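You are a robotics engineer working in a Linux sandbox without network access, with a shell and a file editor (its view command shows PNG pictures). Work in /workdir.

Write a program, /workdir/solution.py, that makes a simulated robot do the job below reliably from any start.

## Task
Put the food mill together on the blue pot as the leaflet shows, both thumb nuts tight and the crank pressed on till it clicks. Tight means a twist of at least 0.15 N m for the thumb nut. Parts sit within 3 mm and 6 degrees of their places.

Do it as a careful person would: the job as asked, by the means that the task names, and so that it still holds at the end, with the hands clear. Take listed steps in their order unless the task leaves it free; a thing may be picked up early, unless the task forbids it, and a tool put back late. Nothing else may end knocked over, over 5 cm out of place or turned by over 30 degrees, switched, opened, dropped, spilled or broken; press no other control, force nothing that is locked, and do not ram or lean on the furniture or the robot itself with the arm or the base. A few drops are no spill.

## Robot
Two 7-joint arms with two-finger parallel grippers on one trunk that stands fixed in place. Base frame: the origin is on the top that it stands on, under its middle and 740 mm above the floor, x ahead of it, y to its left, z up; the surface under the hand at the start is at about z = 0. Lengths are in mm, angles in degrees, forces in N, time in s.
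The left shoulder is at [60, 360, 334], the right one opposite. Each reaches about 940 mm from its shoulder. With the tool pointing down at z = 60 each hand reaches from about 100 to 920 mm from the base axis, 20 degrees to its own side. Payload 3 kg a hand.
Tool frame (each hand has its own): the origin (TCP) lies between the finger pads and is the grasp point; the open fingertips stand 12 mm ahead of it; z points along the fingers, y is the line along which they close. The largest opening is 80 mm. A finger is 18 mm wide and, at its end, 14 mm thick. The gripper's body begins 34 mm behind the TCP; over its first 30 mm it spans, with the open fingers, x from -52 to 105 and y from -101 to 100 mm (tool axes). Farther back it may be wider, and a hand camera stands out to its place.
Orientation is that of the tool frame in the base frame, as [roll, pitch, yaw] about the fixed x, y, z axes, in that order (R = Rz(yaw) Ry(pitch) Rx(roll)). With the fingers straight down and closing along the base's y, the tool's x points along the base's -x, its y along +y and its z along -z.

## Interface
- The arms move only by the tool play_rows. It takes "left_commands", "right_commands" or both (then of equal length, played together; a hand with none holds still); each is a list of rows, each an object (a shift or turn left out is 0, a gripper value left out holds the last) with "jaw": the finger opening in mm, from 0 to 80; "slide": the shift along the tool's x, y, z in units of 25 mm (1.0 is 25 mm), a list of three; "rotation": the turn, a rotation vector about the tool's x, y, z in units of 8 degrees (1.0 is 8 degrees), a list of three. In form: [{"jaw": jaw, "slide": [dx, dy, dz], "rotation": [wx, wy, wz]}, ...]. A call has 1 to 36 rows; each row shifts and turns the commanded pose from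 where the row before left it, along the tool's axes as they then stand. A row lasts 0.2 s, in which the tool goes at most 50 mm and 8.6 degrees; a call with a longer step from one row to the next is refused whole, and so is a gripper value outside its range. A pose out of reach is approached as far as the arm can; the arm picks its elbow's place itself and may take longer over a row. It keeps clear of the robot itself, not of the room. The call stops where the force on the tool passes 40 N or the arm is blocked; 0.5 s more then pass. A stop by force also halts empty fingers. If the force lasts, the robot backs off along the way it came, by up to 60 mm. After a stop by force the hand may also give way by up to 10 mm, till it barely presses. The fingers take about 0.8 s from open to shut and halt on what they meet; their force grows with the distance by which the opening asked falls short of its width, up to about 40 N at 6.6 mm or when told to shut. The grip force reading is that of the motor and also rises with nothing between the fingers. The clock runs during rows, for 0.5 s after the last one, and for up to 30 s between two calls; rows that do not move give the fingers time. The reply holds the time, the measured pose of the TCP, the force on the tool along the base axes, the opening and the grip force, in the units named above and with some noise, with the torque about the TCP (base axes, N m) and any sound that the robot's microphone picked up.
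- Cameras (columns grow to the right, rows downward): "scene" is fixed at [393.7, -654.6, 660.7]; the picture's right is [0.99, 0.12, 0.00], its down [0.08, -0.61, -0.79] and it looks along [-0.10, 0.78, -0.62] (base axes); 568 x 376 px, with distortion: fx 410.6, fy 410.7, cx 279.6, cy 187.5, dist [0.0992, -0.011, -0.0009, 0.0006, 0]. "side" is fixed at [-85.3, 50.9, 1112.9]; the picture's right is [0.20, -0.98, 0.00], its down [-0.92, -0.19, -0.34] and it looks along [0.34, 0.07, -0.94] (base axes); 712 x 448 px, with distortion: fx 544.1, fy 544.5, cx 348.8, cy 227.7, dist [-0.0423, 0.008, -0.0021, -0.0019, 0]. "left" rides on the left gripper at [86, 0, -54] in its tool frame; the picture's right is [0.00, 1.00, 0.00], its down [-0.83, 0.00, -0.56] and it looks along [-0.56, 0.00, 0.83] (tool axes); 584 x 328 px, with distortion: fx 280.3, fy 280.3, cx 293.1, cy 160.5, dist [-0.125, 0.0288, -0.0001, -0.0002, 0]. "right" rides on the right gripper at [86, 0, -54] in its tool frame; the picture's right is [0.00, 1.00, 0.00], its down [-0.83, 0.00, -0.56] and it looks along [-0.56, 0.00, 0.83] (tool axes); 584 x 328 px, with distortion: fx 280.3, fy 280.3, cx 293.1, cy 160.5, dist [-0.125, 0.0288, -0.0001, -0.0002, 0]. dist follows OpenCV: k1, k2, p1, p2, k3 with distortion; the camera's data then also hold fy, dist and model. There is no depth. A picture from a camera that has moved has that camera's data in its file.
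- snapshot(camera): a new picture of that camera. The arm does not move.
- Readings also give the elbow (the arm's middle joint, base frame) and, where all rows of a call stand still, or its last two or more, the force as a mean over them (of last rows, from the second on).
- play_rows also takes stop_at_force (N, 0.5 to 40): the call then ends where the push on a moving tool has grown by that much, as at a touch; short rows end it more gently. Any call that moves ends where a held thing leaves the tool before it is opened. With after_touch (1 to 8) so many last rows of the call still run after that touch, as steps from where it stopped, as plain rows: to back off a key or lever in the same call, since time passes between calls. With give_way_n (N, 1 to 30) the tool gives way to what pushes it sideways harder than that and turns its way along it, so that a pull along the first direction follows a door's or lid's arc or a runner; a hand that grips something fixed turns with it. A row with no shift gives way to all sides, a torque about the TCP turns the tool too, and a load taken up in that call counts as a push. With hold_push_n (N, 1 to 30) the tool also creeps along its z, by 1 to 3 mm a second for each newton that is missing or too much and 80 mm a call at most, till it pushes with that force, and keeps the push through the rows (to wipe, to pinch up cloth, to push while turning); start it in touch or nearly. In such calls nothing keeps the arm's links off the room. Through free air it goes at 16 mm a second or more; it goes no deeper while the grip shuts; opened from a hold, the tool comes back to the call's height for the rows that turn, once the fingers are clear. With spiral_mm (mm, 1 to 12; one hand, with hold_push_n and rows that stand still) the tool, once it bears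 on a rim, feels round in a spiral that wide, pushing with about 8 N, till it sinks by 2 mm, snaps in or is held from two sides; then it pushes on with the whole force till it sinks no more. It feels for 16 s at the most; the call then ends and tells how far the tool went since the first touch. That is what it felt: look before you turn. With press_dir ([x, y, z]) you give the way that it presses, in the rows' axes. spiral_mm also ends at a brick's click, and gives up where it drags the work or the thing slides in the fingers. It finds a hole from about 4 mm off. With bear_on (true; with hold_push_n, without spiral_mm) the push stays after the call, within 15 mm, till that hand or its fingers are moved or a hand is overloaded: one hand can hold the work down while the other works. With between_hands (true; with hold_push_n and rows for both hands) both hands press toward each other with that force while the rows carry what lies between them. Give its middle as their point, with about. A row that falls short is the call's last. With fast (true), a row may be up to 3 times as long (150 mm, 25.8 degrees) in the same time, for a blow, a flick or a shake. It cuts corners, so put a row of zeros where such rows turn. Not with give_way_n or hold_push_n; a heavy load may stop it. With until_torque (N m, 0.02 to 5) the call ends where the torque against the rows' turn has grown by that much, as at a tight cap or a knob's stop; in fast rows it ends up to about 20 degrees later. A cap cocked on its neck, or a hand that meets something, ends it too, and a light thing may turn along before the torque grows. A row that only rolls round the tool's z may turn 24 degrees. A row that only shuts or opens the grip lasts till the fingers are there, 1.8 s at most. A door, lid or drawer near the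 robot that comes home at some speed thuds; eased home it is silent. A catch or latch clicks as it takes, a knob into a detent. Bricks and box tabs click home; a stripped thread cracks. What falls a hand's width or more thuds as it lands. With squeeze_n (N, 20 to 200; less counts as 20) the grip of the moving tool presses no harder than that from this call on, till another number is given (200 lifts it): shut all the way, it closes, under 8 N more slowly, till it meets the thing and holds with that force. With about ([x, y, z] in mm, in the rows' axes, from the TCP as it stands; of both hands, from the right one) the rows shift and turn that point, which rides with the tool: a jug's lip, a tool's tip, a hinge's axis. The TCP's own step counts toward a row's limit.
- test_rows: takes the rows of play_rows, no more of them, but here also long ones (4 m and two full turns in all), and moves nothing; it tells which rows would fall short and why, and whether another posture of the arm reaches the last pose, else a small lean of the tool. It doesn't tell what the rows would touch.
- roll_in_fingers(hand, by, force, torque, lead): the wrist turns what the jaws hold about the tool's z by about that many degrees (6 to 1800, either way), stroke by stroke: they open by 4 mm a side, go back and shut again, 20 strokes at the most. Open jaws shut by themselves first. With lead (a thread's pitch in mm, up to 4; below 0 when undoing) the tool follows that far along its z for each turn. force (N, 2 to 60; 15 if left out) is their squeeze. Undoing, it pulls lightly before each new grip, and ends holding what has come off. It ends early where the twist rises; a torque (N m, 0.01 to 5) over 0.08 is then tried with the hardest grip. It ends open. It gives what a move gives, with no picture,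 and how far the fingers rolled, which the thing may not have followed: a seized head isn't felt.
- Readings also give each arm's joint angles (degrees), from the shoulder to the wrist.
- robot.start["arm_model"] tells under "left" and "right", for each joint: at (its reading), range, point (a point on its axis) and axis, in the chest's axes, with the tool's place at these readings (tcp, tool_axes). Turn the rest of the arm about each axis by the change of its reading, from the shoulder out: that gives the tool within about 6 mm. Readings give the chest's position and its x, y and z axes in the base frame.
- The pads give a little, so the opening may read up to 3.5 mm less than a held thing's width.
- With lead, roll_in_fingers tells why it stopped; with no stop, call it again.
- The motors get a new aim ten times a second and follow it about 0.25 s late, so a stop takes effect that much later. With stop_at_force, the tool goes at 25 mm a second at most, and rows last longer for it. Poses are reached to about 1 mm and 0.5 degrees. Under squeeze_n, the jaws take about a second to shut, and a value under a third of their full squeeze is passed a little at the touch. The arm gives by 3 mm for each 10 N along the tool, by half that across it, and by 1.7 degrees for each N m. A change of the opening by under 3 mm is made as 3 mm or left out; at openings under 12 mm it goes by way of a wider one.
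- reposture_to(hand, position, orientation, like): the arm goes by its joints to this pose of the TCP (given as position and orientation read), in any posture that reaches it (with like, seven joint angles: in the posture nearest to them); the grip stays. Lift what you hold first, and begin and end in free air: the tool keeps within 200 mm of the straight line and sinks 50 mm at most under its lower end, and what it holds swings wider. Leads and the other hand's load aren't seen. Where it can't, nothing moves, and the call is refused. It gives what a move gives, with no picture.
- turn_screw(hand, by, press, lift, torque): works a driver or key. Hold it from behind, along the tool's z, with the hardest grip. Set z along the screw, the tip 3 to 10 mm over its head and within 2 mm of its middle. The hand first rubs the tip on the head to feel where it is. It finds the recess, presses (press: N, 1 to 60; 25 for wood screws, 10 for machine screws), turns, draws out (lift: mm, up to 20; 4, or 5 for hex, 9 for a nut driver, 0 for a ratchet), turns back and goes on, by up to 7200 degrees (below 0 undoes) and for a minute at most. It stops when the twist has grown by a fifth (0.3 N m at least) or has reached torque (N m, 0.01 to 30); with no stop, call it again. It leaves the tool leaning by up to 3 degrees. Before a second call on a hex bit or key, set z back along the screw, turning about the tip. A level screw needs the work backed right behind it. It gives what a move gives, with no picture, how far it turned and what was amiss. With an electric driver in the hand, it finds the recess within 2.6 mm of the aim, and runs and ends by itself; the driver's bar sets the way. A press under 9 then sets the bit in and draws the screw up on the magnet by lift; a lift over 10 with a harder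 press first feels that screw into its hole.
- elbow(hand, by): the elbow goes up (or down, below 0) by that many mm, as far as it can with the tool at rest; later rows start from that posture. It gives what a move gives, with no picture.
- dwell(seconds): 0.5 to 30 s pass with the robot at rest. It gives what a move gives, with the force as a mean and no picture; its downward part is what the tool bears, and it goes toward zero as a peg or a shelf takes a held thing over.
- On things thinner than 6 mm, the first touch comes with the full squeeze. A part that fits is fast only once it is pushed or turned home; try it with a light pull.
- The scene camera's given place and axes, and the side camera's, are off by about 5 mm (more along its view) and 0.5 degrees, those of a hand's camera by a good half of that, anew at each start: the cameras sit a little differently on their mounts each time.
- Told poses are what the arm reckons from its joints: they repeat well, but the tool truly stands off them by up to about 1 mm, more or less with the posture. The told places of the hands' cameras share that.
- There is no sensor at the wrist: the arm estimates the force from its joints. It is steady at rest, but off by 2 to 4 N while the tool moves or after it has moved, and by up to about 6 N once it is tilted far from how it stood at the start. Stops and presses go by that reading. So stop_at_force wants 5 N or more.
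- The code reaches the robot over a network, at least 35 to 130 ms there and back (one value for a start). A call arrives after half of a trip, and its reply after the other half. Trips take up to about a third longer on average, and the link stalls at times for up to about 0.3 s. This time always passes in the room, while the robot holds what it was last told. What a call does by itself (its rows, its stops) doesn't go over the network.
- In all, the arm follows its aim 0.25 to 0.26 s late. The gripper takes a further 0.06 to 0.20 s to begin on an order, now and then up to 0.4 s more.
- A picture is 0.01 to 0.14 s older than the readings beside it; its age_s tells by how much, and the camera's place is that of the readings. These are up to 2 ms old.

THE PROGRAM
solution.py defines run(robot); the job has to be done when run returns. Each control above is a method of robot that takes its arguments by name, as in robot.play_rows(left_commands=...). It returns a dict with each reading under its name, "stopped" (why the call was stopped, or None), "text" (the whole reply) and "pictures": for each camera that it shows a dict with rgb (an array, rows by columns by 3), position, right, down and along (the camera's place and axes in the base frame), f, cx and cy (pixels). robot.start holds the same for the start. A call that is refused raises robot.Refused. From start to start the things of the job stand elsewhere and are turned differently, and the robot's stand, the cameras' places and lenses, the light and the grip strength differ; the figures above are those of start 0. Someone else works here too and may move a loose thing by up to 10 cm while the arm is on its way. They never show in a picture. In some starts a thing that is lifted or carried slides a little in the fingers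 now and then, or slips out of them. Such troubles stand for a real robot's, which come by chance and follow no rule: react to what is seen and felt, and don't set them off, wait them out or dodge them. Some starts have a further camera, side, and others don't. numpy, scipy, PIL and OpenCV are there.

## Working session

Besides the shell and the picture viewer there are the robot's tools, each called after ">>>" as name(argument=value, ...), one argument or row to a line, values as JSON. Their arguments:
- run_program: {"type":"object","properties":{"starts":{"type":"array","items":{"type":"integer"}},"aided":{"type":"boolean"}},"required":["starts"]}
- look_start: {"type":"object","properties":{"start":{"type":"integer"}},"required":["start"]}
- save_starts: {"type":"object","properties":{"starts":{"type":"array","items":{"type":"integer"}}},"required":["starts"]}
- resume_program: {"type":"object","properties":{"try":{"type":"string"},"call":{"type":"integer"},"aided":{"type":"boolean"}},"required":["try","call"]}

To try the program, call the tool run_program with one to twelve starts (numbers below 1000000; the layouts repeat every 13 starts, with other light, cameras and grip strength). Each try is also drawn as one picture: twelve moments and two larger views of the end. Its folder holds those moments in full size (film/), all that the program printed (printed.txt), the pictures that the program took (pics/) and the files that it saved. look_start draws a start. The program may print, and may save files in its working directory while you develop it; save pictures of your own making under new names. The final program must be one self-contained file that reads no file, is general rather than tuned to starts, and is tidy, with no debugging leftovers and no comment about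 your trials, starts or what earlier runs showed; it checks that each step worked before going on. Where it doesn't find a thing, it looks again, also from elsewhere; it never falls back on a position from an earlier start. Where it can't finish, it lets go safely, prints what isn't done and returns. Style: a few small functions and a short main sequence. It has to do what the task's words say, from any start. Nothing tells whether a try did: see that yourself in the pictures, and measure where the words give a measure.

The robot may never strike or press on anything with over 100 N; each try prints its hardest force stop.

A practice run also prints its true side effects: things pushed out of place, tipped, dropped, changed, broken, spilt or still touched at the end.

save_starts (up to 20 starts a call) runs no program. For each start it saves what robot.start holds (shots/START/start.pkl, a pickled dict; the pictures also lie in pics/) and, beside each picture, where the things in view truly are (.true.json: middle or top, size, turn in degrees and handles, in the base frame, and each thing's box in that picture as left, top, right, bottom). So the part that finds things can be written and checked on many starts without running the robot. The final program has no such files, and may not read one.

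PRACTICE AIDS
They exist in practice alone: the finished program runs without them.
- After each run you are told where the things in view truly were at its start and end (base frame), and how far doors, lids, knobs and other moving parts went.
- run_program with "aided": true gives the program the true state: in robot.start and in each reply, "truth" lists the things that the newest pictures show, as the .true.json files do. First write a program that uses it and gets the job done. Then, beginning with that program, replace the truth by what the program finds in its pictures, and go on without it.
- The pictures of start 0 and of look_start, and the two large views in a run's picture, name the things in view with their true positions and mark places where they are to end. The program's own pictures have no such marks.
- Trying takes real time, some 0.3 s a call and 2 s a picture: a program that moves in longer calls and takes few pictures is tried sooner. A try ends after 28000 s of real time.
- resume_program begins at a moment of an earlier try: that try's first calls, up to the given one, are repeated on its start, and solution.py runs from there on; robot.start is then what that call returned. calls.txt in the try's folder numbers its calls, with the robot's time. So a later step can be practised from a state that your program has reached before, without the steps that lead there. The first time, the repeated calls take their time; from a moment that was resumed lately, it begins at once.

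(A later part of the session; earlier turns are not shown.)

```bash
cd /workdir && cat src/f_scene.py src/c_vision.py
```

```text
# ---------------------------------------------------------------- the scene

# A seat lies at `point` of its base, at any of `turns` even turns. The part meets its
# `mate` `mouth` mm above the seat and is let go `drop` mm above it.
Seat = namedtuple("Seat", "base mate point turns mouth drop")
ANY_SIDE, TWO_SIDES = frame(yaw=np.arange(0, 360, 10)), frame(yaw=[0, 180])
SURVEY = [(40, 380, 42), (5, 380, 42), (-30, 380, 42), (-65, 380, 42),
          (-50, 570, 12), (-20, 570, 12), (10, 570, 12), (40, 570, 12)]
ON_TABLE, ON_POT, IN_BOWL = (3, 3, 1, 0.5, 0.5, 3), (2, 2, 1, 0.4, 0.4, 1.5), (1, 1, 0.2, 0.3, 0.3, 4)
# A held thing may sit firm, or have slid, or have swung round the line between the pads.
IN_HAND = (0.7, 0.15, 0.7, 0.5, 2, 1), (2, 0.2, 3, 0.7, 5, 4), (10, 0.5, 12, 2.5, 15, 4)


class Thing:
    """Lies on the table, sits on another thing or rides in a hand (its carrier).

    The jaws hold it, `width` apart, along the y axis of one of the frames in `grips`.
    """

    def __init__(self, name, shape, width=None, grips=(), seat=None):
        self.name, self.shape, self.width, self.grips, self.seat = name, shape, width, grips, seat
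        self.put(None)

    @property
    def pose(self):
        if self.carrier is None:
            return self.local
        return None if self.carrier.pose is None else self.carrier.pose @ self.local

    @property
    def seated(self):
        return isinstance(self.carrier, Thing)

    @property
    def height(self):
        """Of its seat, over the table."""
        return self.seat.point[2] + self.seat.base.height if self.seat else 0

    def put(self, pose, carrier=None):
        self.carrier = carrier
        self.local = pose if carrier is None else inverse(carrier.pose) @ pose

    def places(self):
        """The poses that it may take on its seat."""
        base, turns = self.seat.base.pose, np.arange(0, 360, 360 / self.seat.turns)
        middle = apply(base, np.array([self.seat.point]))[0]
        return frame(*middle, bearing(base[:3, 0]) + turns)


class Scene:
    """The two arms and what is known about the things on the table."""

    def __init__(self, robot):
        self.arms = [Arm(robot, "left"), Arm(robot, "right")]
        self.chance, self.surveys, self.table = np.random.default_rng(0), 0, None
        self.leaflet, self.pot = Thing("leaflet", LEAFLET), Thing("pot", POT)
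        self.bar_rest = Thing("bar rest", BAR_REST)
        walls = frame(yaw=[35, 55, 125, 145, 215, 235, 305, 325]) @ frame(0, 80.7, 65, roll=-26)
        bowl = Thing("bowl", BOWL, 3, [np.concatenate(walls[:, None] @ TWO_SIDES)],
                     Seat(self.pot, None, (0, 0, 60), 2, 35, 0))
        disc = Thing("sieve disc", DISC, 17, [frame(z=23) @ ANY_SIDE],
                     Seat(bowl, None, (0, 0, 3), 12, 19, 19))
        paddle = Thing("paddle", PADDLE, 8, [frame(z=82) @ ANY_SIDE],
                       Seat(bowl, disc, (0, 0, 7), 6, 10, 0))
        spacer = Thing("spacer", SPACER, 17, [frame(z=13) @ ANY_SIDE],
                       Seat(bowl, paddle, (0, 0, 58), 12, 54, 13))
        bar = Thing("cross bar", BAR, 24, [frame(z=12) @ TWO_SIDES],
                    Seat(bowl, paddle, (0, 0, 75), 2, 37, 0))
        nuts = [Thing("thumb nut", NUT, 25, [frame(z=z) @ ANY_SIDE for z in (14, 19)],
                      Seat(bowl, None, (x, 0, 89), 12, 6, 0)) for x in (98, -98)]
        crank = Thing("crank", CRANK, 19, [frame(z=18) @ ANY_SIDE, frame(58.3, 0, 27) @ ANY_SIDE],
                      Seat(bowl, paddle, (0, 0, 101), 2, 11, 0))
        self.bowl, self.disc, self.paddle, self.spacer = bowl, disc, paddle, spacer
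        self.bar, self.nuts, self.crank = bar, nuts, crank
        self.things = [self.leaflet, self.pot, bowl, disc, bar, crank, paddle, *nuts, spacer]

    def bodies(self, without=None):
        things = [t for t in [*self.things, self.bar_rest] if t is not without and t.pose is not None]
        return [(STAND, np.eye(4))] + [(thing.shape, thing.pose) for thing in things]

    def points(self, without):
        return np.vstack([apply(pose, shape.points) for shape, pose in self.bodies(without)])

    def obstacles(self, without=None):
        return cKDTree(self.points(without))

    def look_around(self):
        """Pictures of the table from both hands, from new viewpoints each time."""
        views = []
        for arm in self.arms:
            shots = []
            arm.jaws(80)
            arm.swing(arm.home)
            for station in SURVEY:
                aside = self.chance.uniform(-1, 1, 3) * (12, 20, 8) * (self.surveys > 0)
                arm.follow(arm.sweep(arm.pose, arm.station(*station + aside)))
                shots.append((arm.snap(), arm.pose))
            arm.follow(arm.sweep(arm.pose, arm.overhead(arm.home)[0]))
            arm.stow()
            if not self.surveys:
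                arm.calibrate([picture for picture, _ in shots])
            views += [View(picture, tool @ arm.mount, [(OPEN_JAWS, tool)]) for picture, tool in shots]
        self.surveys += 1
        return views

    def look_of(self, thing):
        if thing is self.bowl.carrier:
            bowl = [apply(self.bowl.local, solid) for solid in BOWL.solids]
            return Shape([*POT.solids, *bowl], "blue", symmetry=2)
        return thing.shape

    def survey(self):
        """Find all loose things anew, looking up to three times."""
        views, loose = [], {thing: thing.pose for thing in self.things if not thing.seated}
        for _ in range(3):
            views += self.look_around()
            self.table = table_top(views)
            for thing in loose:
                thing.put(None)
            for thing, last in sorted(loose.items(), key=lambda item: item[1] is None):
                thing.put(search(self.look_of(thing), views, self.bodies(), self.table, last))
            if all(thing.pose is not None for thing in loose):
                break
        if self.bar.pose is not None and 7 < self.bar.pose[2, 3] < 21:
            self.bar_rest.put(raised(self.bar.pose, -14))

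    def track(self, thing, views, spread, needed=True):
        """Update a thing's pose from pictures that may show it where it was."""
        rests = [frame(z=thing.height)] if thing.seated else thing.shape.rests
        start, others = levelled(thing.pose, rests), self.bodies(thing)
        views = [view for view in views if view.outline(thing.shape, start, others)[2].sum() > 70]
        pose, score = fit(thing.shape, start, views, others, spread)
        if score > 0.4:
            thing.put(pose, thing.carrier)
        elif views and needed:
            raise Setback(f"the {thing.name} isn't where it was")

    def track_load(self, arm, view):
        """Update the pose of the thing in the fingers; returns whether it was made out."""
        part, start = arm.load, arm.pose @ arm.held
        fits = [fit(part.shape, start, [view], self.bodies(part), spread, arm.pose)
                for spread in IN_HAND]
        best = np.argmax([score - 0.05 * i for i, (_, score) in enumerate(fits)])
        pose, score = fits[best]
        if score > 0.36:
            part.put(pose, arm)
            arm.held = part.local if best else arm.held
        return score > 0.36


# ---------------------------------------------------------------- vision

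FOCAL, CANVAS = 280.0, (720, 420)
LENS = np.array([[FOCAL, 0, CANVAS[0] / 2], [0, FOCAL, CANVAS[1] / 2], [0, 0, 1]])


def edge_keys(pixels, directions):
    """Pixels with their edges' directions, as points for a nearest-neighbour search."""
    double = 2 * np.arctan2(directions[..., 1], directions[..., 0])
    return np.concatenate([pixels, 2.5 * np.stack([np.cos(double), np.sin(double)], -1)], -1)


class View:
    """A picture, freed of distortion, with its camera's pose and the edges in it."""

    def __init__(self, picture, pose, in_front=()):
        lens = np.array([[picture["f"], 0, picture["cx"]], [0, picture["fy"], picture["cy"]],
                         [0, 0, 1]])
        maps = cv2.initUndistortRectifyMap(lens, np.array(picture["dist"]), None, LENS, CANVAS,
                                           cv2.CV_32FC1)
        rgb = np.asarray(picture["rgb"], np.float32)
        self.rgb = cv2.remap(rgb, *maps, cv2.INTER_CUBIC, borderMode=cv2.BORDER_REPLICATE)
        inner = np.pad(np.ones(np.subtract(rgb.shape[:2], 4), np.uint8), 2)
        self.valid = cv2.remap(inner, *maps, cv2.INTER_NEAREST)
        self.pose, self.in_front = pose, list(in_front)
        self.edges = cKDTree(self.find_edges())

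    def find_edges(self):
        smooth = cv2.GaussianBlur(np.sqrt(self.rgb.clip(0) + 40) * 200, (0, 0), 0.6)
        slopes = np.stack([cv2.Sobel(smooth, -1, 1, 0), cv2.Sobel(smooth, -1, 0, 1)])
        strength = np.sqrt((slopes ** 2).sum((0, 3)))
        steepest = (slopes ** 2).sum(0).argmax(-1)[None, ..., None]
        across = unit(np.moveaxis(np.take_along_axis(slopes, steepest, 3)[..., 0], 0, -1))
        dx, dy = (across * strength[..., None]).astype(np.int16).transpose(2, 0, 1).copy()
        rows, columns = np.nonzero(cv2.Canny(dx, dy, 550, 900, L2gradient=True) & self.valid)
        pixels, across = np.c_[columns, rows], across[rows, columns]
        step = across / np.abs(across).max(1, keepdims=True)
        low, top, high = (ndimage.map_coordinates(strength, (pixels + k * step).T[::-1], order=1)
                          for k in (-1, 0, 1))
        peak = np.clip((high - low) / np.maximum(4 * top - 2 * low - 2 * high, 1), -0.6, 0.6)
        return edge_keys(pixels + peak[:, None] * step, across[:, ::-1] * (-1, 1))

    def project(self, points):
        local = apply(inverse(self.pose), points)
        return FOCAL * local[..., :2] / np.maximum(local[..., 2:], 1) + LENS[:2, 2]

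    def shows(self, points):
        columns, rows = np.clip(self.project(points), 0, np.subtract(CANVAS, 1)).astype(int).T
        return self.valid[rows, columns] > 0

    def hidden(self, points, bodies):
        """Which of the points lie behind a face of the bodies, given as (shape, pose)."""
        hidden = np.zeros(len(points), bool)
        for shape, pose in bodies:
            eye = apply(inverse(pose), self.pose[None, :3, 3])
            rays, faces = apply(inverse(pose), points) - eye, shape.faces - eye
            depth = (faces[:, 0] * shape.normals).sum(1)
            faces, normals, depth = faces[depth < 0], shape.normals[depth < 0], depth[depth < 0]
            ways, middles = unit(rays), unit(faces.mean(1))
            cones = np.einsum("fkc,fc->fk", unit(faces), middles).min(1)
            ray, face = np.nonzero(ways @ middles.T >= cones)
            walls = np.cross(faces, np.roll(faces, -1, 1))[face]
            within = (np.einsum("rkc,rc->rk", walls, ways[ray]) <= 1e-6).all(1)
            behind = ((rays - ways)[ray] * normals[face]).sum(1) < depth[face]
            hidden[ray[within & behind]] = True
        return hidden

    def outline(self, shape, pose, others):
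        """The edge pieces of a shape that show here, in its own frame, and their weights."""
        sight = shape.middles - apply(inverse(pose), self.pose[None, :3, 3])
        first, second = ((sight * side).sum(1) < 0 for side in shape.sides)
        chosen = np.flatnonzero((first != second) | (first & shape.sharp))
        chosen = chosen[self.shows(apply(pose, shape.middles[chosen]))]
        bodies = [(shape, pose), *others, *self.in_front]
        chosen = chosen[~self.hidden(apply(pose, shape.middles[chosen]), bodies)]
        middles, pieces = shape.middles[chosen], shape.pieces[chosen]
        lengths = np.linalg.norm(self.trace(pose, middles, pieces)[1], axis=1)
        return middles, pieces, lengths * np.where((first != second)[chosen], 1, 0.5)

    def trace(self, poses, middles, pieces):
        pixels = self.project(apply(poses, middles))
        return pixels, self.project(apply(poses, middles + pieces)) - pixels

    def support(self, poses, middles, pieces, weights, slack):
        """For each pose, how much of an outline lies on edges of the picture."""
        keys = edge_keys(*self.trace(poses, middles, pieces))
        misses = self.edges.query(keys, distance_upper_bound=3 * slack)[0]
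        return np.exp(-0.5 * (misses / slack) ** 2) @ weights


def refine(shape, views, others, pivot, start, change, spread):
    """Pull a pose onto the pictures' edges; returns it with the share that agrees."""
    stiffness = np.diag(1 / np.square(spread))
    pose = pivot @ twist(change) @ start
    for i, slack in enumerate([4, 3, 3, 2, 2, 1.5, 1.5, 1, 1, 1, 1, 1]):
        if i % 6 == 0:
            outlines = [view.outline(shape, pose, others) for view in views]
        matrix, pull = stiffness.copy(), -stiffness @ change
        for view, (middles, pieces, weights) in zip(views, outlines):
            pixels, along = view.trace(pose, middles, pieces)
            misses, nearest = view.edges.query(edge_keys(pixels, along))
            across = unit(along[:, ::-1] * (1, -1))
            errors = ((view.edges.data[nearest, :2] - pixels) * across).sum(1)
            depth = apply(inverse(view.pose) @ pose, middles)[:, 2:]
            push = np.c_[FOCAL * across, ((LENS[:2, 2] - pixels) * across).sum(1)] / depth
            push = push @ view.pose[:3, :3].T @ pivot[:3, :3]
            lever = apply(inverse(pivot) @ pose, middles) - change[:3]
            effect = np.c_[push, np.radians(np.cross(lever, push))]
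            trust = 0.3 * weights * np.exp(-0.5 * (misses / slack) ** 2)
            matrix += effect.T * trust @ effect
            pull += effect.T * trust @ errors
        change = change + np.linalg.solve(matrix, pull)
        pose = pivot @ twist(change) @ start
    agreed = sum(v.support(pose, *outline, 1.5) for v, outline in zip(views, outlines))
    doubt = 0.002 * np.sum((change / spread) ** 2)
    return pose, agreed / (sum(outline[2].sum() for outline in outlines) + 20) - doubt


def fit(shape, pose, views, others, spread, pivot=None):
    """The pose near the given one that best matches the pictures, and how well (0 to 1).

    `spread` is the likely error: three shifts and three turns, in the pivot's frame.
    """
    pivot = frame(*pose[:3, 3]) if pivot is None else pivot
    start = inverse(pivot) @ pose
    count = np.clip(15 * np.maximum(spread, 1).prod(), 400, 8000)
    changes = np.random.default_rng(0).normal(size=(int(count), 6)) * spread
    poses = pivot @ twist(changes) @ start
    ratings = np.zeros(len(poses))
    for view in views:
        outline = view.outline(shape, pose, others)
        stride = len(outline[0]) // 120 + 1
        ratings += stride * view.support(poses, *(a[::stride] for a in outline), 3)
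    fits = [refine(shape, views, others, pivot, start, change, spread)
            for change in [np.zeros(6), *changes[np.argsort(-ratings)[:3]]]]
    return max(fits, key=lambda found: found[1])
```

```bash
cd /workdir && cat src/e_arm.py src/g_plan.py
```

```text
# ---------------------------------------------------------------- arms

def balls(x0, x1, y0, y1, z0, z1, radius):
    """Balls (x, y, z, radius) that fill a box."""
    axes = [np.unique(np.linspace(low + radius, high - radius, int((high - low) / radius / 1.5) + 1))
            for low, high in ((x0, x1), (y0, y1), (z0, z1))]
    return np.stack(np.meshgrid(*axes, radius), -1).reshape(-1, 4)


FINGER_BALLS = np.vstack([balls(-9, 9, 0, 15, -6, 12, 5), balls(-10, 10, 8, 28, -34, -6, 8)])
HAND_BALLS = np.vstack([
    balls(-20, 20, -103, 103, -48, -34, 7), balls(-20, 20, -103, 103, -112, -38, 20),
    balls(-53, -25, -17, 17, -82, -44, 10), balls(76, 110, -14, 14, -82, -48, 10),
    balls(20, 84, -10, 10, -96, -68, 10), balls(-20, 20, -94, 94, -152, -112, 20),
    balls(-52, 52, -52, 52, -260, -100, 52)])


def keep_out(side):
    """Points round an arm's foot and round the other, stowed arm, which it isn't let near."""
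    foot = lathe((0, 0), (100, 0), (100, 110), (72, 150), (72, 400), (0, 400))
    bulge = lathe((0, -152), (50, -132), (72, -80), (72, 80), (50, 132), (0, 152))
    other = foot, apply(frame(z=334, yaw=-26 * side, pitch=90), bulge), rod(72, 400, 720)
    solids = [foot + (60, 360 * side, 0), *(solid + (60, -360 * side, 0) for solid in other)]
    return cKDTree(np.vstack([scatter(solid, 10) for solid in solids]))


class Arm:
    """One arm: its readings, its kinematics and its camera."""

    def __init__(self, robot, name):
        self.robot, self.name, self.side = robot, name, 1 if name == "left" else -1
        self.load, self.held, self.clicked, self.tried = None, None, False, []
        self.read(robot.start)
        model, chest = robot.start["arm_model"][name], robot.start["chest position"]
        self.zero, self.limits = np.array(model["at"]), np.array(model["range"])
        self.pivots, self.axes = np.add(model["point"], chest), unit(np.array(model["axis"]))
        self.tool = frame(*np.add(model["tcp"], chest))
        self.tool[:3, :3] = np.transpose(model["tool_axes"])
        self.foot = self.pivots[0] * (1, 1, 0)
        self.home, self.keep_out = self.station(60, 560, 0), keep_out(self.side)
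        self.mount = frame(86, 0, -54, pitch=-34.2) @ frame(yaw=90)

    def read(self, reply):
        roll, pitch, yaw = reply[self.name + "_orientation"]
        self.pose = frame(*reply[self.name + "_position"], yaw, pitch, roll)
        self.joints = np.array(reply[self.name + "_joint angles"])
        self.opening = reply[self.name + "_opening"]
        self.torque = reply[self.name + "_ft_torque"][2]
        self.clicked |= "snap" in str(reply.get("heard"))

    # -- moving

    def rows(self, poses):
        steps = untwist(inverse(np.array([self.pose, *poses[:-1]])) @ poses)
        return [{"slide": (s[:3] / 25).tolist(), "rotation": (s[3:] / 8).tolist()} for s in steps]

    def play(self, rows, **options):
        """Play the rows; returns why they were stopped, if they were."""
        reply = self.robot.play_rows(**{self.name + "_commands": rows}, **options)
        self.read(reply)
        if self.load and (self.opening < 0.8 or "left the tool" in str(reply["stopped"])):
            dropped, self.load = self.load, None
            dropped.put(None)
            raise Setback(f"the {dropped.name} slipped out of the fingers")
        return reply["stopped"]

    def follow(self, poses, exactly=True):
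        for first in range(0, len(poses), 24):
            lead = line(self.pose, poses[first], 45, 8.5)
            stopped = self.play(self.rows([*lead, *poses[first + 1:first + 24]]))
            if stopped:
                raise Setback(f"the {self.name} arm was stopped: {stopped}")
        if exactly:
            self.confirm(poses[-1])

    def confirm(self, goal, allowed=7):
        if np.greater(gap(self.pose, goal), (allowed, 3)).any():
            raise Setback(f"the {self.name} arm fell short")

    def move(self, goal, step=20):
        self.follow(line(self.pose, goal, step))

    def settle(self, goal):
        """Move, then take out what friction leaves of the error."""
        for _ in range(3):
            self.move(goal, 10)
            if np.hypot(*(goal - self.pose)[:2, 3]) < 0.3:
                break

    def feel(self, goal, step=2, force=6):
        """Move slowly toward the goal; returns whether a touch ended the move."""
        poses = line(self.pose, goal, step)
        for first in range(0, len(poses), 36):
            if self.play(self.rows(poses[first:first + 36]), stop_at_force=force):
                return True
        self.confirm(goal, 3.5)
        return False

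    def jaws(self, opening):
        if opening > 0:
            self.load = None
        self.play([{"jaw": min(opening, 80)}] * 2)

    def reposture(self, goal, joints):
        angles = Rotation.from_matrix(goal[:3, :3]).as_euler("xyz", True)
        self.read(self.robot.reposture_to(hand=self.name, position=goal[:3, 3].tolist(),
                                          orientation=angles.tolist(), like=joints.tolist()))
        self.confirm(goal)

    def swing(self, goal):
        """Go by the joints from one overhead pose to that near the goal, with the elbow up."""
        count = int(abs(self.polar(goal) - self.polar(self.pose))[0] / 70) + 1
        for tool, joints in zip(*self.overhead(self.sweep(self.pose, goal, count))):
            self.reposture(tool, joints)

    def stow(self):
        """Go from overhead to the side, with the shoulder's bulge turned from the work."""
        self.swing(self.home)
        self.reposture(self.home, np.array([-130, 0, 70, 110, 0, 70, 0]))

    @property
    def stowed(self):
        return gap(self.pose, self.home)[0] < 10

    # -- seeing

    def snap(self):
        return self.robot.snapshot(camera=self.name)["pictures"][self.name]

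    def look(self):
        fingers = self.pose @ frame(yaw=[0, 180]) @ frame(y=self.opening / 2)
        return View(self.snap(), self.pose @ self.mount, [(FINGER, pose) for pose in fingers])

    def calibrate(self, pictures):
        """Find the camera's true mount from the open fingers, which stay put in its pictures."""
        blend = dict(pictures[0], rgb=np.mean([picture["rgb"] for picture in pictures], 0))
        seen, score = fit(OPEN_JAWS, np.eye(4), [View(blend, self.mount)], [],
                          (2, 2, 3.5, 0.2, 0.2, 0.2), self.mount)
        if score > 0.45:
            self.mount = inverse(seen) @ self.mount

    # -- kinematics

    def station(self, outward, distance, lean, spin=0):
        """A tool pose high over the table, at a bearing to the arm's own side."""
        values = np.broadcast_arrays(outward * self.side, distance, 380, spin * self.side, lean, 0)
        return self.unpolar(np.stack(values, -1))

    def polar(self, tool):
        """Bearing, distance and height from the arm's foot; the tool's spin, lean and roll."""
        offset = tool[..., :3, 3] - self.foot
        angles = Rotation.from_matrix((tool @ DOWN)[..., :3, :3]).as_euler("ZYX", True)
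        spin = wrap(angles[..., 0] - bearing(offset) + 45 * self.side) - 45 * self.side
        return np.stack([bearing(offset), np.hypot(*offset.T[:2]), offset[..., 2], spin,
                         *angles.T[1:]], -1)

    def unpolar(self, values):
        toward, distance, height, spin, lean, roll = np.moveaxis(values, -1, 0)
        return (frame(*self.foot, toward) @ frame(distance, 0, height, spin, lean, roll)) @ DOWN

    def sweep(self, start, end, count=None):
        """Poses that swing round the arm's foot from start (left out) to end."""
        a, b = self.polar(start), self.polar(end)
        if count is None:
            span = abs(b - a)
            way = np.linalg.norm([np.radians(span[0]) * max(a[1], b[1]), *span[1:3]])
            count = int(max(way / 35, np.linalg.norm([span[0] + span[3], *span[4:]]) / 7)) + 1
        return self.unpolar(np.linspace(a, b, count + 1)[1:])

    def overhead(self, tools):
        """Poses above everything on the table, near the tool poses, and their joint angles."""
        outward, spin = (self.polar(tools) * self.side).T[[0, 3]]
        outward, spin = np.clip(outward, -65, 70), np.clip(spin, -195, 105)
        joints = np.stack(np.broadcast_arrays(-outward, -19, 0, 132, 0, 67, spin), -1)
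        return self.station(outward, 450, 0, spin), joints

    def climb(self):
        """Legs that lead overhead when nothing is known about the way."""
        back = raised(self.pose, 40) if self.load else backed(self.pose, 40)
        high = raised(back, np.clip(380 - back[2, 3], 0, 200))
        return line(self.pose, back, 10), line(back, high, 30), self.sweep(high, self.overhead(high)[0])

    def chain(self, joints):
        """The tool's pose, and the joints' points and axes, for rows of joint angles."""
        link, pivots, axes = np.eye(4), [], []
        for pivot, axis, angle in zip(self.pivots, self.axes, (joints - self.zero).T):
            turn = twist(angle[:, None] * np.r_[0, 0, 0, axis])
            turn[:, :3, 3] = pivot - turn[:, :3, :3] @ pivot
            link = link @ turn
            pivots.append(link[:, :3] @ np.r_[pivot, 1])
            axes.append(link[:, :3, :3] @ axis)
        return link @ self.tool, np.stack(pivots, 1), np.stack(axes, 1)

    def solve(self, joints, goals):
        """The joint angles that the arm comes to on small steps to the goals, one for each row."""
        for _ in range(2):
            tools, pivots, axes = self.chain(joints)
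            error = np.c_[(goals - tools)[:, :3, 3] / 300,
                          np.radians(untwist(goals @ inverse(tools))[:, 3:])]
            effect = np.dstack([np.cross(axes, tools[:, None, :3, 3] - pivots) / 300, axes])
            damped = effect.swapaxes(1, 2) @ effect + 1e-3 * np.eye(6)
            step = (effect @ np.linalg.solve(damped, error[..., None]))[..., 0]
            joints = joints + np.degrees(step).clip(-25, 25)
        return joints

    def hand_balls(self, opening):
        finger = FINGER_BALLS + (0, opening / 2, 0, 0)
        return np.vstack([HAND_BALLS, finger, finger * (1, -1, 1, 1)])

    def posture(self, joints, goals, margin=1):
        """For each row of joint angles: its strain (infinite if the goal is missed), and
        the centres of balls that stand for the forearm and wrist."""
        tools, pivots, axes = self.chain(joints)
        spare = np.minimum(joints - self.limits[:, 0], self.limits[:, 1] - joints)
        spare[:, 3] = np.minimum(spare[:, 3], joints[:, 3] - 35)
        good = (gap(tools, goals)[0] < 3) & (spare.min(1) > 3 * margin - 1)
        forearm = np.linspace(pivots[:, 3], pivots[:, 4], 6, axis=1)
        post, other = (np.linalg.norm(forearm[..., :2] - upright, axis=2).min(1)
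                       for upright in ((0, 0), self.foot[:2] * (1, -1)))
        wrist = pivots[:, 4:5] + axes[:, 5:6] * np.array([[-75], [75]])
        splay = np.cross(unit((pivots[:, 4] - self.foot) * (1, 1, 0)), pivots[:, 3] - self.foot)[:, 2]
        strain = ((ramp(spare, 30, 0) ** 2).sum(1) + ramp(abs(splay), 120, 220) ** 2
                  + (ramp(post, 190, 110) + ramp(other, 280, 200)) / 2
                  + ramp(abs(joints[:, 4]), 50, 100) * ramp(joints[:, 5], 30, 10))
        return np.where(good, strain, np.inf), np.hstack([forearm, wrist])


# ---------------------------------------------------------------- planning

Plan = namedtuple("Plan", "cost arm grip goal")
HOVER, STEEPEST = 195, 64


def crowding(obstacles, centres, radii, margin, ample=40):
    """How near groups of balls come to the obstacles; infinite within the margin of any."""
    room = obstacles.query(centres, distance_upper_bound=np.max(radii) + ample)[0] - radii
    hit = (room < margin) | (centres[..., 2] - radii < min(margin, 2))
    return np.where(hit.any(-1), np.inf, np.sqrt((ramp(room, ample, 0) ** 3).sum(-1)))


def effort(arm, tools, joints, body, obstacles, margin):
    """How awkward each tool pose is, with `body` as the balls that ride with the tool."""
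    strain, links = arm.posture(joints, tools, margin)
    cost, fine = 8 * strain + 6 * abs(tools[:, 2, 0]) - 2 * tools[:, 2, 0], np.isfinite(strain)
    hand = apply(tools[fine], body[:, :3])
    for points, ample, weight in (obstacles, 40, 1), (arm.keep_out, 24, 20):
        cost[fine] += weight * (crowding(points, links[fine], 56, 5, ample)
                                + crowding(points, hand, body[:, 3], margin, ample))
    return cost


def ease(arm, stages, opening, obstacles):
    """The cost of coming from overhead through stages of tool poses, a column for each choice."""
    starts, joints = arm.overhead(stages[0])
    for tools in arm.sweep(starts, stages[0], 8):
        joints = arm.solve(joints, tools)
    costs, body = np.zeros(len(joints)), arm.hand_balls(opening)
    for tools in stages:
        joints, fine = arm.solve(arm.solve(joints, tools), tools), np.isfinite(costs)
        if fine.any():
            costs[fine] += effort(arm, tools[fine], joints[fine], body, obstacles, 2)
    for tried in arm.tried:
        distances, angles = gap(tried, stages[0])
        costs += 10 * len(stages) * ramp(distances / 80 + angles / 70, 1, 0)
    return costs / len(stages)


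def exits(tool):
    """Poses clear of the work, straight up or back from a tool pose, and their costs."""
    return ([(raised(tool, way), way / 30) for way in (0, 50, 110, 180, 270)
             if way == 0 or tool[2, 3] + way < 500]
            + [(backed(tool, way), way / 30 + 8) for way in (80, 160) if tool[2, 3] < 250])


def route(arm, end, obstacles, most_strain=10):
    """Three legs (up, across, down) that bring the tool and its load to a pose."""
    body, options = arm.hand_balls(arm.opening), []
    if arm.load:
        points = apply(arm.load.local, thinned(arm.load.shape.points, 10))
        body = np.vstack([body, np.c_[points, np.full(len(points), 4)]])
    for (a, up), (b, down) in itertools.product(exits(arm.pose), exits(end)):
        across = arm.sweep(a, b)
        cost = up + down + crowding(obstacles, apply(across, body[:, :3]), body[:, 3], 8).sum()
        legs = [line(arm.pose, a, 30)] * (up > 0) + [across] + [line(b, end, 30)] * (down > 0)
        options += [(cost, legs)] * int(np.isfinite(cost))
    for _, legs in sorted(options, key=lambda option: option[0]):
        tools, joints = np.concatenate(legs), [arm.joints[None]]
        for tool in tools:
            joints.append(arm.solve(joints[-1], tool[None]))
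        joints = np.vstack(joints[1:])
        cost = effort(arm, tools, joints, body, obstacles, 1).sum()
        if np.isfinite(cost) and arm.posture(joints, tools)[0].max() < most_strain:
            return legs
    return None


def grip_poses(part, pose):
    """All ways to hold a part that lies so, as tool poses in its frame, and their costs."""
    tools, costs = [], []
    for frames in part.grips:
        poses = pose @ frames @ frame(pitch=np.arange(-180, 180, 7.5)[:, None]) @ DOWN
        poses = poses[(abs(poses[..., 2, 1] - frames[:, 2, 1]) < 0.2) & (poses[..., 2, 2] < -0.45)]
        lowest = poses[:, 2, 3] - abs(poses[:, 2, :3]) @ (9, part.width / 2 + 26, 12)
        short = np.maximum(2.5 - lowest, 0) / -poses[:, 2, 2]
        tools.append(inverse(pose) @ backed(poses, short)[short < 10])
        costs.append(short[short < 10] / 3 + len(costs))
    return np.concatenate(tools), np.concatenate(costs)


def grips_for(scene, arm, part):
    """The grips by which an arm can take a part, and their costs."""
    if isinstance(part.carrier, Arm):
        return inverse(part.local)[None], np.array([0 if part.carrier is arm else np.inf])
    grips, costs = grip_poses(part, part.pose)
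    stages = backed(part.pose @ grips, [[90], [50], [20], [0]])
    return grips, costs + ease(arm, stages, part.width + 24, scene.obstacles())


def plan(scene, part, goals, goal_costs, heights, steepest):
    """The best arm, grip and goal to take a part and lower it through heights over the goal."""
    best = Plan(np.inf, None, None, None)
    for arm in scene.arms:
        (grips, costs), obstacles = grips_for(scene, arm, part), scene.obstacles(part)
        tools, costs = goals @ grips[:, None], costs[:, None] + goal_costs
        costs[tilt(tools @ DOWN) > steepest] = np.inf
        order = np.argsort(costs, axis=None)[:min(np.isfinite(costs).sum(), 4500)]
        for first in range(0, len(order), 300):
            grip, goal = np.unravel_index(order[first:first + 300], costs.shape)
            if costs[grip[0], goal[0]] + 1 >= best.cost:
                break
            stages = raised(tools[grip, goal], np.array(heights)[:, None])
            spin = (arm.polar(stages[0]) - arm.polar(part.pose @ grips[grip]))[:, 3]
            sums = costs[grip, goal] + abs(spin) / 150 + ease(arm, stages, part.width + 16, obstacles)
            if sums.min() < best.cost:
                best = Plan(sums.min(), arm, grips[grip[sums.argmin()]], goal[sums.argmin()])
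    return best


def free_spots(scene, part):
    """Clear places on the table that suit both arms, and their costs."""
    radius = np.linalg.norm(part.shape.points, axis=1).max()
    inner = ndimage.distance_transform_edt(scene.table) * CELL > radius + 40
    spots = CORNER + CELL * 15 * np.argwhere(inner[::15, ::15])
    room = cKDTree(scene.points(part)[:, :2]).query(spots)[0] - radius
    costs = 6 * ramp(room, 130, 30) + np.linalg.norm(spots - part.pose[:2, 3], axis=1) / 200
    for arm in scene.arms:
        costs += 10 * ramp(abs(np.linalg.norm(spots - arm.foot[:2], axis=1) - 540), 80, 280) ** 2
    best = [i for i in np.argsort(costs) if room[i] > 30][:20]
    return frame(*spots[best].T), costs[best]


def righting_costs(scene, part, poses):
    """For each pose of a lying part, the cost of taking it up so that it can be stood upright."""
    grips = grip_poses(part, poses[0])[0]
    grips = grips[(tilt(grips @ DOWN) < STEEPEST) & (grips[:, 2, 0] > 0)]
    if not len(grips):
        return np.full(len(poses), np.inf)
    stages = backed((poses[:, None] @ grips).reshape(-1, 4, 4), [[90], [0]])
    costs = [ease(arm, stages, part.width + 24, scene.obstacles(part)) for arm in scene.arms]
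    return np.reshape(costs, (2, len(poses), -1)).min((0, 2))


def plan_shift(scene, part):
    """A plan to set a part down on a free spot, upright if that can be done, and that pose."""
    spots, spot_costs = free_spots(scene, part)
    turns, lifts = frame(yaw=np.arange(0, 360, 45)), np.array([[0], [3], [8], [14]])
    for rest in part.shape.rests:
        poses = (spots[:, None] @ turns @ rest).reshape(-1, 4, 4)
        costs = np.repeat(spot_costs, len(turns)) + lifts / 2
        if tilt(rest) > 1:
            costs += np.minimum(righting_costs(scene, part, poses), 40)
        goals = raised(poses, lifts).reshape(-1, 4, 4)
        found = plan(scene, part, goals, costs.ravel(), (50, 0), STEEPEST)
        if found.arm:
            return found, goals[found.goal]
    raise Setback(f"no arm can move the {part.name}")


def plan_seating(scene, part):
    seat, places = part.seat, part.places()
    heights = np.linspace(HOVER - places[0, 2, 3], seat.drop, 4)
    return plan(scene, part, places, np.zeros(len(places)), heights, 47)


def plan_stroke(scene, point, opening, longest):
    """The best arm and run of tool poses that point down at a place and turn clockwise."""
    runs = []
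    for arm, lean in itertools.product(scene.arms, (0, 15, -15, 30, -30)):
        spins = bearing(point - arm.foot) - 45 * arm.side + np.arange(172, -180, -8)
        tools = raised(frame(*point, spins, lean) @ DOWN, abs(lean) / 10)
        gains = 20 - ease(arm, raised(tools, [[50], [0]]), opening, scene.obstacles())
        runs += [(gains[first:last].sum(), arm, tools[first:last])
                 for first, last in itertools.combinations(range(len(tools) + 1), 2)
                 if last - first <= longest]
    gain, arm, tools = max(runs, key=lambda run: run[0])
    if gain < 0:
        raise Setback("no arm can work there")
    return arm, tools
```

```bash
cd /workdir && cat src/a_geometry.py src/b_shapes.py src/d_search.py
```

```text
"""Assembles the food mill on the blue pot, as the leaflet shows.

Every part has a small 3-D model. The hand cameras find the parts by fitting
these models to their pictures, a planner picks an arm and a grip that reach both
the part and its place, and each step is checked by touch and by sight.
Lengths are in mm, angles in degrees, poses are 4 x 4 matrices in the base frame.
"""
import contextlib
import itertools
from collections import namedtuple

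import cv2
import numpy as np
from scipy import ndimage
from scipy.spatial import cKDTree
from scipy.spatial.transform import Rotation


class Setback(Exception):
    """A move didn't work out; the step can be tried again after a new look."""


# ---------------------------------------------------------------- poses

DOWN = np.diag([-1.0, 1.0, -1.0, 1.0])


def posed(shifts, rotations):
    poses = np.tile(np.eye(4), (*shifts.shape[:-1], 1, 1))
    poses[..., :3, :3] = rotations.as_matrix().reshape(*shifts.shape, 3)
    poses[..., :3, 3] = shifts
    return poses


def frame(x=0.0, y=0.0, z=0.0, yaw=0.0, pitch=0.0, roll=0.0):
    values = np.stack(np.broadcast_arrays(x, y, z, yaw, pitch, roll), -1)
    return posed(values[..., :3], Rotation.from_euler("ZYX", values.reshape(-1, 6)[:, 3:], True))


def twist(vectors):
    """Poses from shifts and rotation vectors, six numbers each."""
    return posed(vectors[..., :3], Rotation.from_rotvec(vectors.reshape(-1, 6)[:, 3:], True))


def untwist(poses):
    turns = Rotation.from_matrix(poses.reshape(-1, 4, 4)[:, :3, :3]).as_rotvec(True)
    return np.concatenate([poses[..., :3, 3], turns.reshape(*poses.shape[:-2], 3)], -1)


def inverse(pose):
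    return np.linalg.inv(pose)


def apply(pose, points):
    return points @ pose[..., :3, :3].swapaxes(-1, -2) + pose[..., None, :3, 3]


def unit(vectors):
    return vectors / (np.linalg.norm(vectors, axis=-1, keepdims=True) + 1e-12)


def raised(poses, height):
    return frame(z=height) @ poses


def backed(tools, distance):
    return tools @ frame(z=np.negative(distance))


def gap(a, b):
    """Distance and angle between poses."""
    step = untwist(inverse(a) @ b)
    return np.linalg.norm(step[..., :3], axis=-1), np.linalg.norm(step[..., 3:], axis=-1)


def ramp(values, low, high):
    return np.clip((values - low) / (high - low), 0, 1)


def wrap(angle):
    return (angle + 180) % 360 - 180


def bearing(vector):
    return np.degrees(np.arctan2(vector[..., 1], vector[..., 0]))


def tilt(pose):
    return np.degrees(np.arccos(np.clip(pose[..., 2, 2], -1, 1)))


def levelled(pose, rests):
    """The pose as it would be on the nearest of the rests."""
    rest = min(rests, key=lambda rest: np.linalg.norm((rest - pose)[2] * (20, 20, 20, 1)))
    return frame(*pose[:2, 3], 0, bearing(pose[:3, :3] @ rest[0, :3])) @ rest


def line(start, end, step, turn=7.0):
    """Poses from start (left out) to end, at most step mm and turn degrees apart."""
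    count = int(max(np.divide(gap(start, end), (step, turn)))) + 1
    return start @ twist(np.linspace(0, untwist(inverse(start) @ end), count + 1)[1:])


# ---------------------------------------------------------------- shapes

def skin(grid):
    """The quads between neighbouring points of a grid."""
    corners = grid[:-1, :-1], grid[1:, :-1], grid[1:, 1:], grid[:-1, 1:]
    return np.stack(corners, 2).reshape(-1, 4, 3)


def lathe(*profile, x=0.0, y=0.0):
    """A round solid from its outline: (radius, height) points, anticlockwise."""
    r, z = np.array(profile + profile[:1], float).T
    turn = np.linspace(0, 2 * np.pi, 73 if r.max() > 40 else 33)[:, None]
    return skin(np.stack([x + r * np.cos(turn), y + r * np.sin(turn), z + 0 * turn], -1))


def rod(radius, low, high, x=0.0, y=0.0):
    return lathe((0, low), (radius, low), (radius, high), (0, high), x=x, y=y)


def tube(start, end, radius):
    way = np.subtract(end, start)
    lying = frame(*start, bearing(way), np.degrees(np.arccos(unit(way)[2])))
    return apply(lying, rod(radius, 0, np.linalg.norm(way)))


def slab(top, under):
    """A solid from its top face, anticlockwise, and the way to its under face."""
    top = np.array(top, float)
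    walls = skin(np.stack([top + under, top], 1)[[0, 1, 2, 3, 0]])
    return np.concatenate([walls, [top, (top + under)[::-1]]])


def box(x0, x1, y0, y1, z0, z1):
    return slab([(x0, y0, z1), (x1, y0, z1), (x1, y1, z1), (x0, y1, z1)], (0, 0, z0 - z1))


def around(count, *solids):
    """The solids, repeated evenly round the z axis."""
    return [apply(frame(yaw=360 * i / count), s) for i in range(count) for s in solids]


def thinned(points, spacing):
    return points[np.unique(points // spacing, axis=0, return_index=True)[1]]


def scatter(solid, spacing):
    """Points spread over the faces of a solid."""
    points = []
    for a, b, c, d in solid:
        counts = np.linalg.norm([b - a, d - a], axis=1) * 1.5 // spacing + 2
        s, t = np.mgrid[0:1:counts[0] * 1j, 0:1:counts[1] * 1j].reshape(2, -1, 1)
        points.append((a + s * (b - a)) * (1 - t) + (d + s * (c - d)) * t)
    return thinned(np.concatenate(points), spacing)


def sample(clouds):
    """About 90 points, the same number from each cloud."""
    chance = np.random.default_rng(0)
    return np.concatenate([chance.choice(cloud, 90 // len(clouds)) for cloud in clouds])


class Shape:
    """A rigid body: faces, the edges that a camera may see, and points on its surface.

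    The first `painted` solids have the colour that gives the body away. It looks the
    same after 1 / `symmetry` of a turn, and rests on the table at the (pitch, roll)
    pairs in `rests`, the upright one first.
    """

    def __init__(self, solids, colour="any", painted=1, symmetry=360, rests=((0, 0),)):
        self.solids, self.colour, self.symmetry = solids, colour, symmetry
        faces = np.concatenate(solids)
        normals = unit(np.cross(faces[:, 2] - faces[:, 0], faces[:, 3] - faces[:, 1]))
        real = np.linalg.norm(normals, axis=1) > 0.5
        self.faces, self.normals = faces[real], normals[real]
        clouds = [scatter(solid, 4) for solid in solids]
        self.points = np.concatenate(clouds)
        self.samples, self.painted = sample(clouds), sample(clouds[:painted])
        turned = [frame(pitch=pitch, roll=roll) for pitch, roll in rests]
        self.rests = [raised(t, -apply(t, faces)[..., 2].min()) for t in turned]
        self.trace_edges()

    def trace_edges(self):
        """Cut the edges into short pieces, each with the normals of its two faces."""
        starts, ends = self.faces.reshape(-1, 3), np.roll(self.faces, -1, 1).reshape(-1, 3)
        twin = cKDTree(np.c_[starts, ends]).query(np.c_[ends, starts])[1]
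        counts = np.ceil(np.linalg.norm(ends - starts, axis=1) / 4 - 1e-6).astype(int)
        counts[twin <= np.arange(len(twin))] = 0
        edge = np.repeat(np.arange(len(counts)), counts)
        self.pieces = (ends - starts)[edge] / counts[edge, None]
        order = np.arange(len(edge)) - (np.cumsum(counts) - counts)[edge]
        self.middles = starts[edge] + self.pieces * (order[:, None] + 0.5)
        self.sides = self.normals[edge // 4], self.normals[twin[edge] // 4]
        self.sharp = (self.sides[0] * self.sides[1]).sum(1) < 0.75


def finger(gap):
    """The pad, tip and shank of the finger that stands `gap` mm from the hand's middle."""
    shank = [(9.7, 21.7, -30), (9.7, 30.8, -30), (9.7, 14.8, -5.52), (9.7, 8, -5.52)]
    solids = (box(-8.6, 8.6, 0, 9.34, -5.5, 9.7), box(-8.6, 8.6, 9.36, 14.4, -5.5, 9.7),
              slab(shank, (-19.4, 0, 0)))
    return [solid + (0, gap, 0) for solid in solids]


BEAD = [(80.9 + 2.3 * np.cos(a), 87.7 + 2.3 * np.sin(a)) for a in np.radians(range(-54, 235, 36))]
POT = Shape([lathe((0, 0), (77, 0), (80.6, 1.6), (82.2, 5.5), *BEAD, (78.8, 5.7), (0, 5.7)),
             *around(2, tube((-21.6, 109.8, 69), (21.6, 109.8, 69), 3.8),
                     *(tube((26 * s, 77, 66), (21.6 * s, 109.8, 69), 3.8) for s in (1, -1)))],
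            "blue", symmetry=2)
BOWL = Shape([*around(2, box(-9.5, 9.5, 95, 132.5, 58, 69)),
              lathe((43, 0), (53, 0), (53, 4), (86, 73), (88.4, 73), (88.4, 75), (84.1, 75),
                    (48.8, 3), (43, 3)),
              *around(2, box(87, 110.3, -11.5, 11.5, 71, 75), rod(2.9, 75, 95, x=98)),
              *around(4, apply(frame(yaw=45), box(68, 94.2, -7.1, 7.1, 30, 34)))],
             "red", painted=2, symmetry=2)
DISC = Shape([lathe((3.1, 0), (48.4, 0), (48.4, 3), (8.6, 3), (8.6, 19), (4.5, 19), (3.1, 17))],
             "grey")
PADDLE = Shape([lathe((0, 5), (2.5, 5), (2.5, 16), (7, 16), (7, 50.5), (3.75, 50.5),
                      (3.75, 92.5), (2.5, 92.5), (2.5, 104.5), (0, 104.5)),
                *around(3, slab([(10.8, -1.8, 2), (45.6, -6.4, 2), (41.3, 22.4, 20),
                                 (11.2, 4.2, 20)], (0, 1.7, -2)))],
               "grey", 4, symmetry=3, rests=((0, 0), (12, -110)))
SPACER = Shape([lathe((4.15, 0), (8.75, 0), (8.75, 16.5), (5.2, 16.5), (4.15, 15))], "grey",
               rests=((0, 0), (90, 0)))
BAR = Shape([box(-112, 112, -12, 12, 0, 8), rod(4.8, 8, 8.05),
             *around(2, rod(3.9, 8, 8.05, x=98))], symmetry=2)
BAR.rests.append(frame(z=14))
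BAR_REST = Shape([box(-65, 65, -8, 8, 0, 6), *around(2, box(40, 50, -30, 30, 0, 14))])
NUT = Shape([lathe((3.6, 0), (7.7, 0), (7.7, 5), (12.7, 5), (12.7, 16), (3.6, 16))], "dark",
            rests=((0, 0), (90, 0)))
CRANK = Shape([lathe((0, 5), (7, 5), (11.1, 13), (11.1, 34), (7, 39), (0, 39), x=58.3),
               lathe((3.85, 0), (8.7, 0), (8.7, 17), (7, 19.3), (0, 19.3), (0, 2)),
               box(7, 68.3, -5.2, 5.2, 0.3, 5)], "red", symmetry=1,
              rests=((0, 0), (-2, 91), (-2, -91), (-19, 180)))
LEAFLET = Shape([slab([(-210, -96, 5), (210, -96, 5), (210, 56, 265), (-210, 56, 265)], (0, 1, -1)),
                 box(-210, 210, -93, 96, 0, 2)], "grey", symmetry=1)
FINGER, OPEN_JAWS = Shape(finger(0)), Shape(around(2, *finger(40)))
STAND = Shape([rod(52, 0, 55), box(-100, 58, -30, 30, 55, 115), rod(20, 115, 700),
               *(solid + (60, y, 0) for y in (-360, 360) for solid in (
                   lathe((0, 0), (78, 0), (64, 140), (64, 400), (0, 400)),
                   box(-155, -10, -96, 96, 0, 20), box(-155, -10, -70, 70, 20, 100)))])


# ---------------------------------------------------------------- searching the table

CELL, LEVEL, CORNER, CELLS = 4.0, 8.0, np.array([-200.0, -1000.0]), (340, 500)


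def colours(view):
    """How far each pixel has a colour, judged against the wooden top; "any" is all but wood."""
    tones = np.log(view.rgb.clip(0) + 8)
    wooden = (-np.diff(tones) > (0.08, 0.15)).all(-1) & (view.valid > 0)
    tones -= np.median(tones[wooden], 0) if wooden.mean() > 0.03 else np.log([180, 143, 96])
    light, cold, red = tones.mean(-1), tones[..., 2] - tones[..., 0], tones[..., 0] - tones[..., 1]
    pale, blue, dark = ramp(cold, 0.2, 0.45), ramp(cold, 0.85, 1.2), ramp(-light, 0.3, 0.7)
    return {"any": np.max([pale, ramp(-light, 0.55, 1.0), ramp(abs(red), 0.25, 0.45)], 0), "blue": blue,
            "red": ramp(red, 0.4, 0.7), "dark": dark * pale, "grey": pale * (1 - blue) * (1 - dark)}


def uncovered(view, bodies):
    """The pixels that none of the bodies cover."""
    mask = view.valid.copy()
    for shape, pose in [*bodies, *view.in_front]:
        faces = apply(pose, shape.faces)
        ahead = (apply(inverse(view.pose), faces)[..., 2] > 20).all(1)
        for face in view.project(faces[ahead]).round().astype(np.int32):
            cv2.fillConvexPoly(mask, face, 0)
    return cv2.erode(mask, np.ones((7, 7), np.uint8))


def cells_to_pixels(view, height):
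    plane = [[0, CELL, CORNER[0]], [CELL, 0, CORNER[1]], [0, 0, height], [0, 0, 1]]
    return LENS @ inverse(view.pose)[:3] @ plane


def evidence(views, colour, bodies, table, top):
    """For each cell over the table: how much it shows as not wood, and in the colour."""
    sums = np.zeros((int(top / LEVEL + 1.5), *CELLS, 3), np.float32)
    for view in views:
        cues = colours(view)
        backed = cv2.warpPerspective(table.astype(np.uint8), cells_to_pixels(view, 0), CANVAS)
        image = np.dstack([cues["any"], cues[colour], backed]).astype(np.float32)
        image *= (backed * uncovered(view, bodies))[..., None]
        for level, layer in enumerate(sums):
            layer += cv2.warpPerspective(image, cells_to_pixels(view, level * LEVEL), CELLS[::-1],
                                         flags=cv2.INTER_LINEAR | cv2.WARP_INVERSE_MAP)
    return (sums[..., :2] + (0.1, 0)) / (sums[..., 2:] + 0.3)


def table_top(views):
    """The cells of the wooden top."""
    wood = (evidence(views, "any", [], np.ones(CELLS), 0)[0, ..., 0] < 0.2).astype(np.uint8)
    patches = ndimage.label(cv2.morphologyEx(wood, cv2.MORPH_OPEN, np.ones((7, 7))))[0]
    largest = np.bincount(patches[patches > 0], minlength=2).argmax()
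    hull = cv2.convexHull(np.argwhere(patches.T == largest).astype(np.int32))
    return cv2.fillConvexPoly(np.zeros(CELLS, np.uint8), hull, 1) > 0


def probes(shape, rest):
    """Points of a resting shape, points of its colour, and points of bare table round it."""
    ground = np.mgrid[-240:240:4, -240:240:4, 0:1].reshape(3, -1).T
    shadow = cKDTree(apply(rest, shape.points) * (1, 1, 0))
    bare = sample([ground[abs(shadow.query(ground, distance_upper_bound=20)[0] - 12) < 4]])
    groups = apply(rest, shape.samples), apply(rest, shape.painted), bare
    return [group[group[:, 2] < 140] for group in groups]


def cells_of(points):
    cells = ((points[..., :2] - CORNER) / CELL).round().astype(int)
    return tuple(np.moveaxis(np.clip(cells, 0, np.subtract(CELLS, 1)), -1, 0))


def guesses(shape, views, bodies, table):
    """Places of a shape on the table with their ratings by colour, the likeliest first."""
    groups = [probes(shape, rest) for rest in shape.rests]
    cubes = evidence(views, shape.colour, bodies, table, np.vstack(sum(groups, []))[:, 2].max())
    free = table & (ndimage.maximum_filter(cubes[..., 0].max(0), 7) > 0.4)
    for other, pose in bodies:
        points = apply(pose, other.points)
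        free[cells_of(points[points[:, 2] < 30])] = False
    cells, strides = np.argwhere(free), np.array([CELLS[1], 1, np.prod(CELLS)])
    origins, solid, coloured = cells @ strides[:2], cubes[..., 0] ** 2, cubes[..., 1].copy()
    ratings, poses = [], []
    for rest, group in zip(shape.rests, groups):
        for turn in frame(yaw=np.arange(0, 360 // shape.symmetry if tilt(rest) < 1 else 360, 6)):
            steps = [(apply(turn, g) / (CELL, CELL, LEVEL)).round() @ strides for g in group]
            body, painted, bare = (
                cube.take(origins + step.astype(int)[:, None], mode="clip").mean(0)
                for cube, step in zip((solid, coloured, solid), steps))
            best = np.argsort(bare - body - painted / 2)[:200]
            ratings.append((body + painted / 2 - bare)[best] - 0.1 * (tilt(rest) > 1))
            poses.append(frame(*(CORNER + CELL * cells[best]).T) @ turn @ rest)
    ratings, poses = np.concatenate(ratings), np.concatenate(poses)
    while len(ratings):
        best = poses[ratings.argmax()]
        yield ratings.max(), best
        distances, angles = gap(best, poses)
        near = (distances < 20) & (np.linalg.norm((poses - best)[:, 2, :3], axis=1) < 0.1)
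        ratings, poses = (ratings - 0.08 * near)[~near | (angles > 20)], poses[~near | (angles > 20)]


def search(shape, views, bodies, table, last):
    """Where a shape rests on the table, among the known bodies; None if it isn't seen."""
    found, hints = [], [] if last is None else [(0.7, levelled(last, shape.rests))]
    for rating, pose in [*hints, *itertools.islice(guesses(shape, views, bodies, table), 12)]:
        middle = apply(pose, shape.points).mean(0, keepdims=True)
        clear = [v for v in views if (v.shows(middle) & ~v.hidden(middle, bodies + v.in_front))]
        clear.sort(key=lambda view: np.linalg.norm(view.pose[:3, 3] - middle))
        pose, score = fit(shape, pose, clear[:4], bodies, (3, 3, 1, 0.5, 0.5, 3))
        found.append((score + rating / 2, score, pose))
        if len(found) >= 4 and max(item[1] for item in found) > 0.7:
            break
    merit, score, pose = max(found, key=lambda item: item[0], default=(0, 0, None))
    if merit < 0.75 or score < 0.45:
        return None
    alike = pose @ frame(yaw=np.arange(0, 360, 360 / shape.symmetry))
    return pose if last is None else alike[gap(alike, last)[1].argmin()]
```

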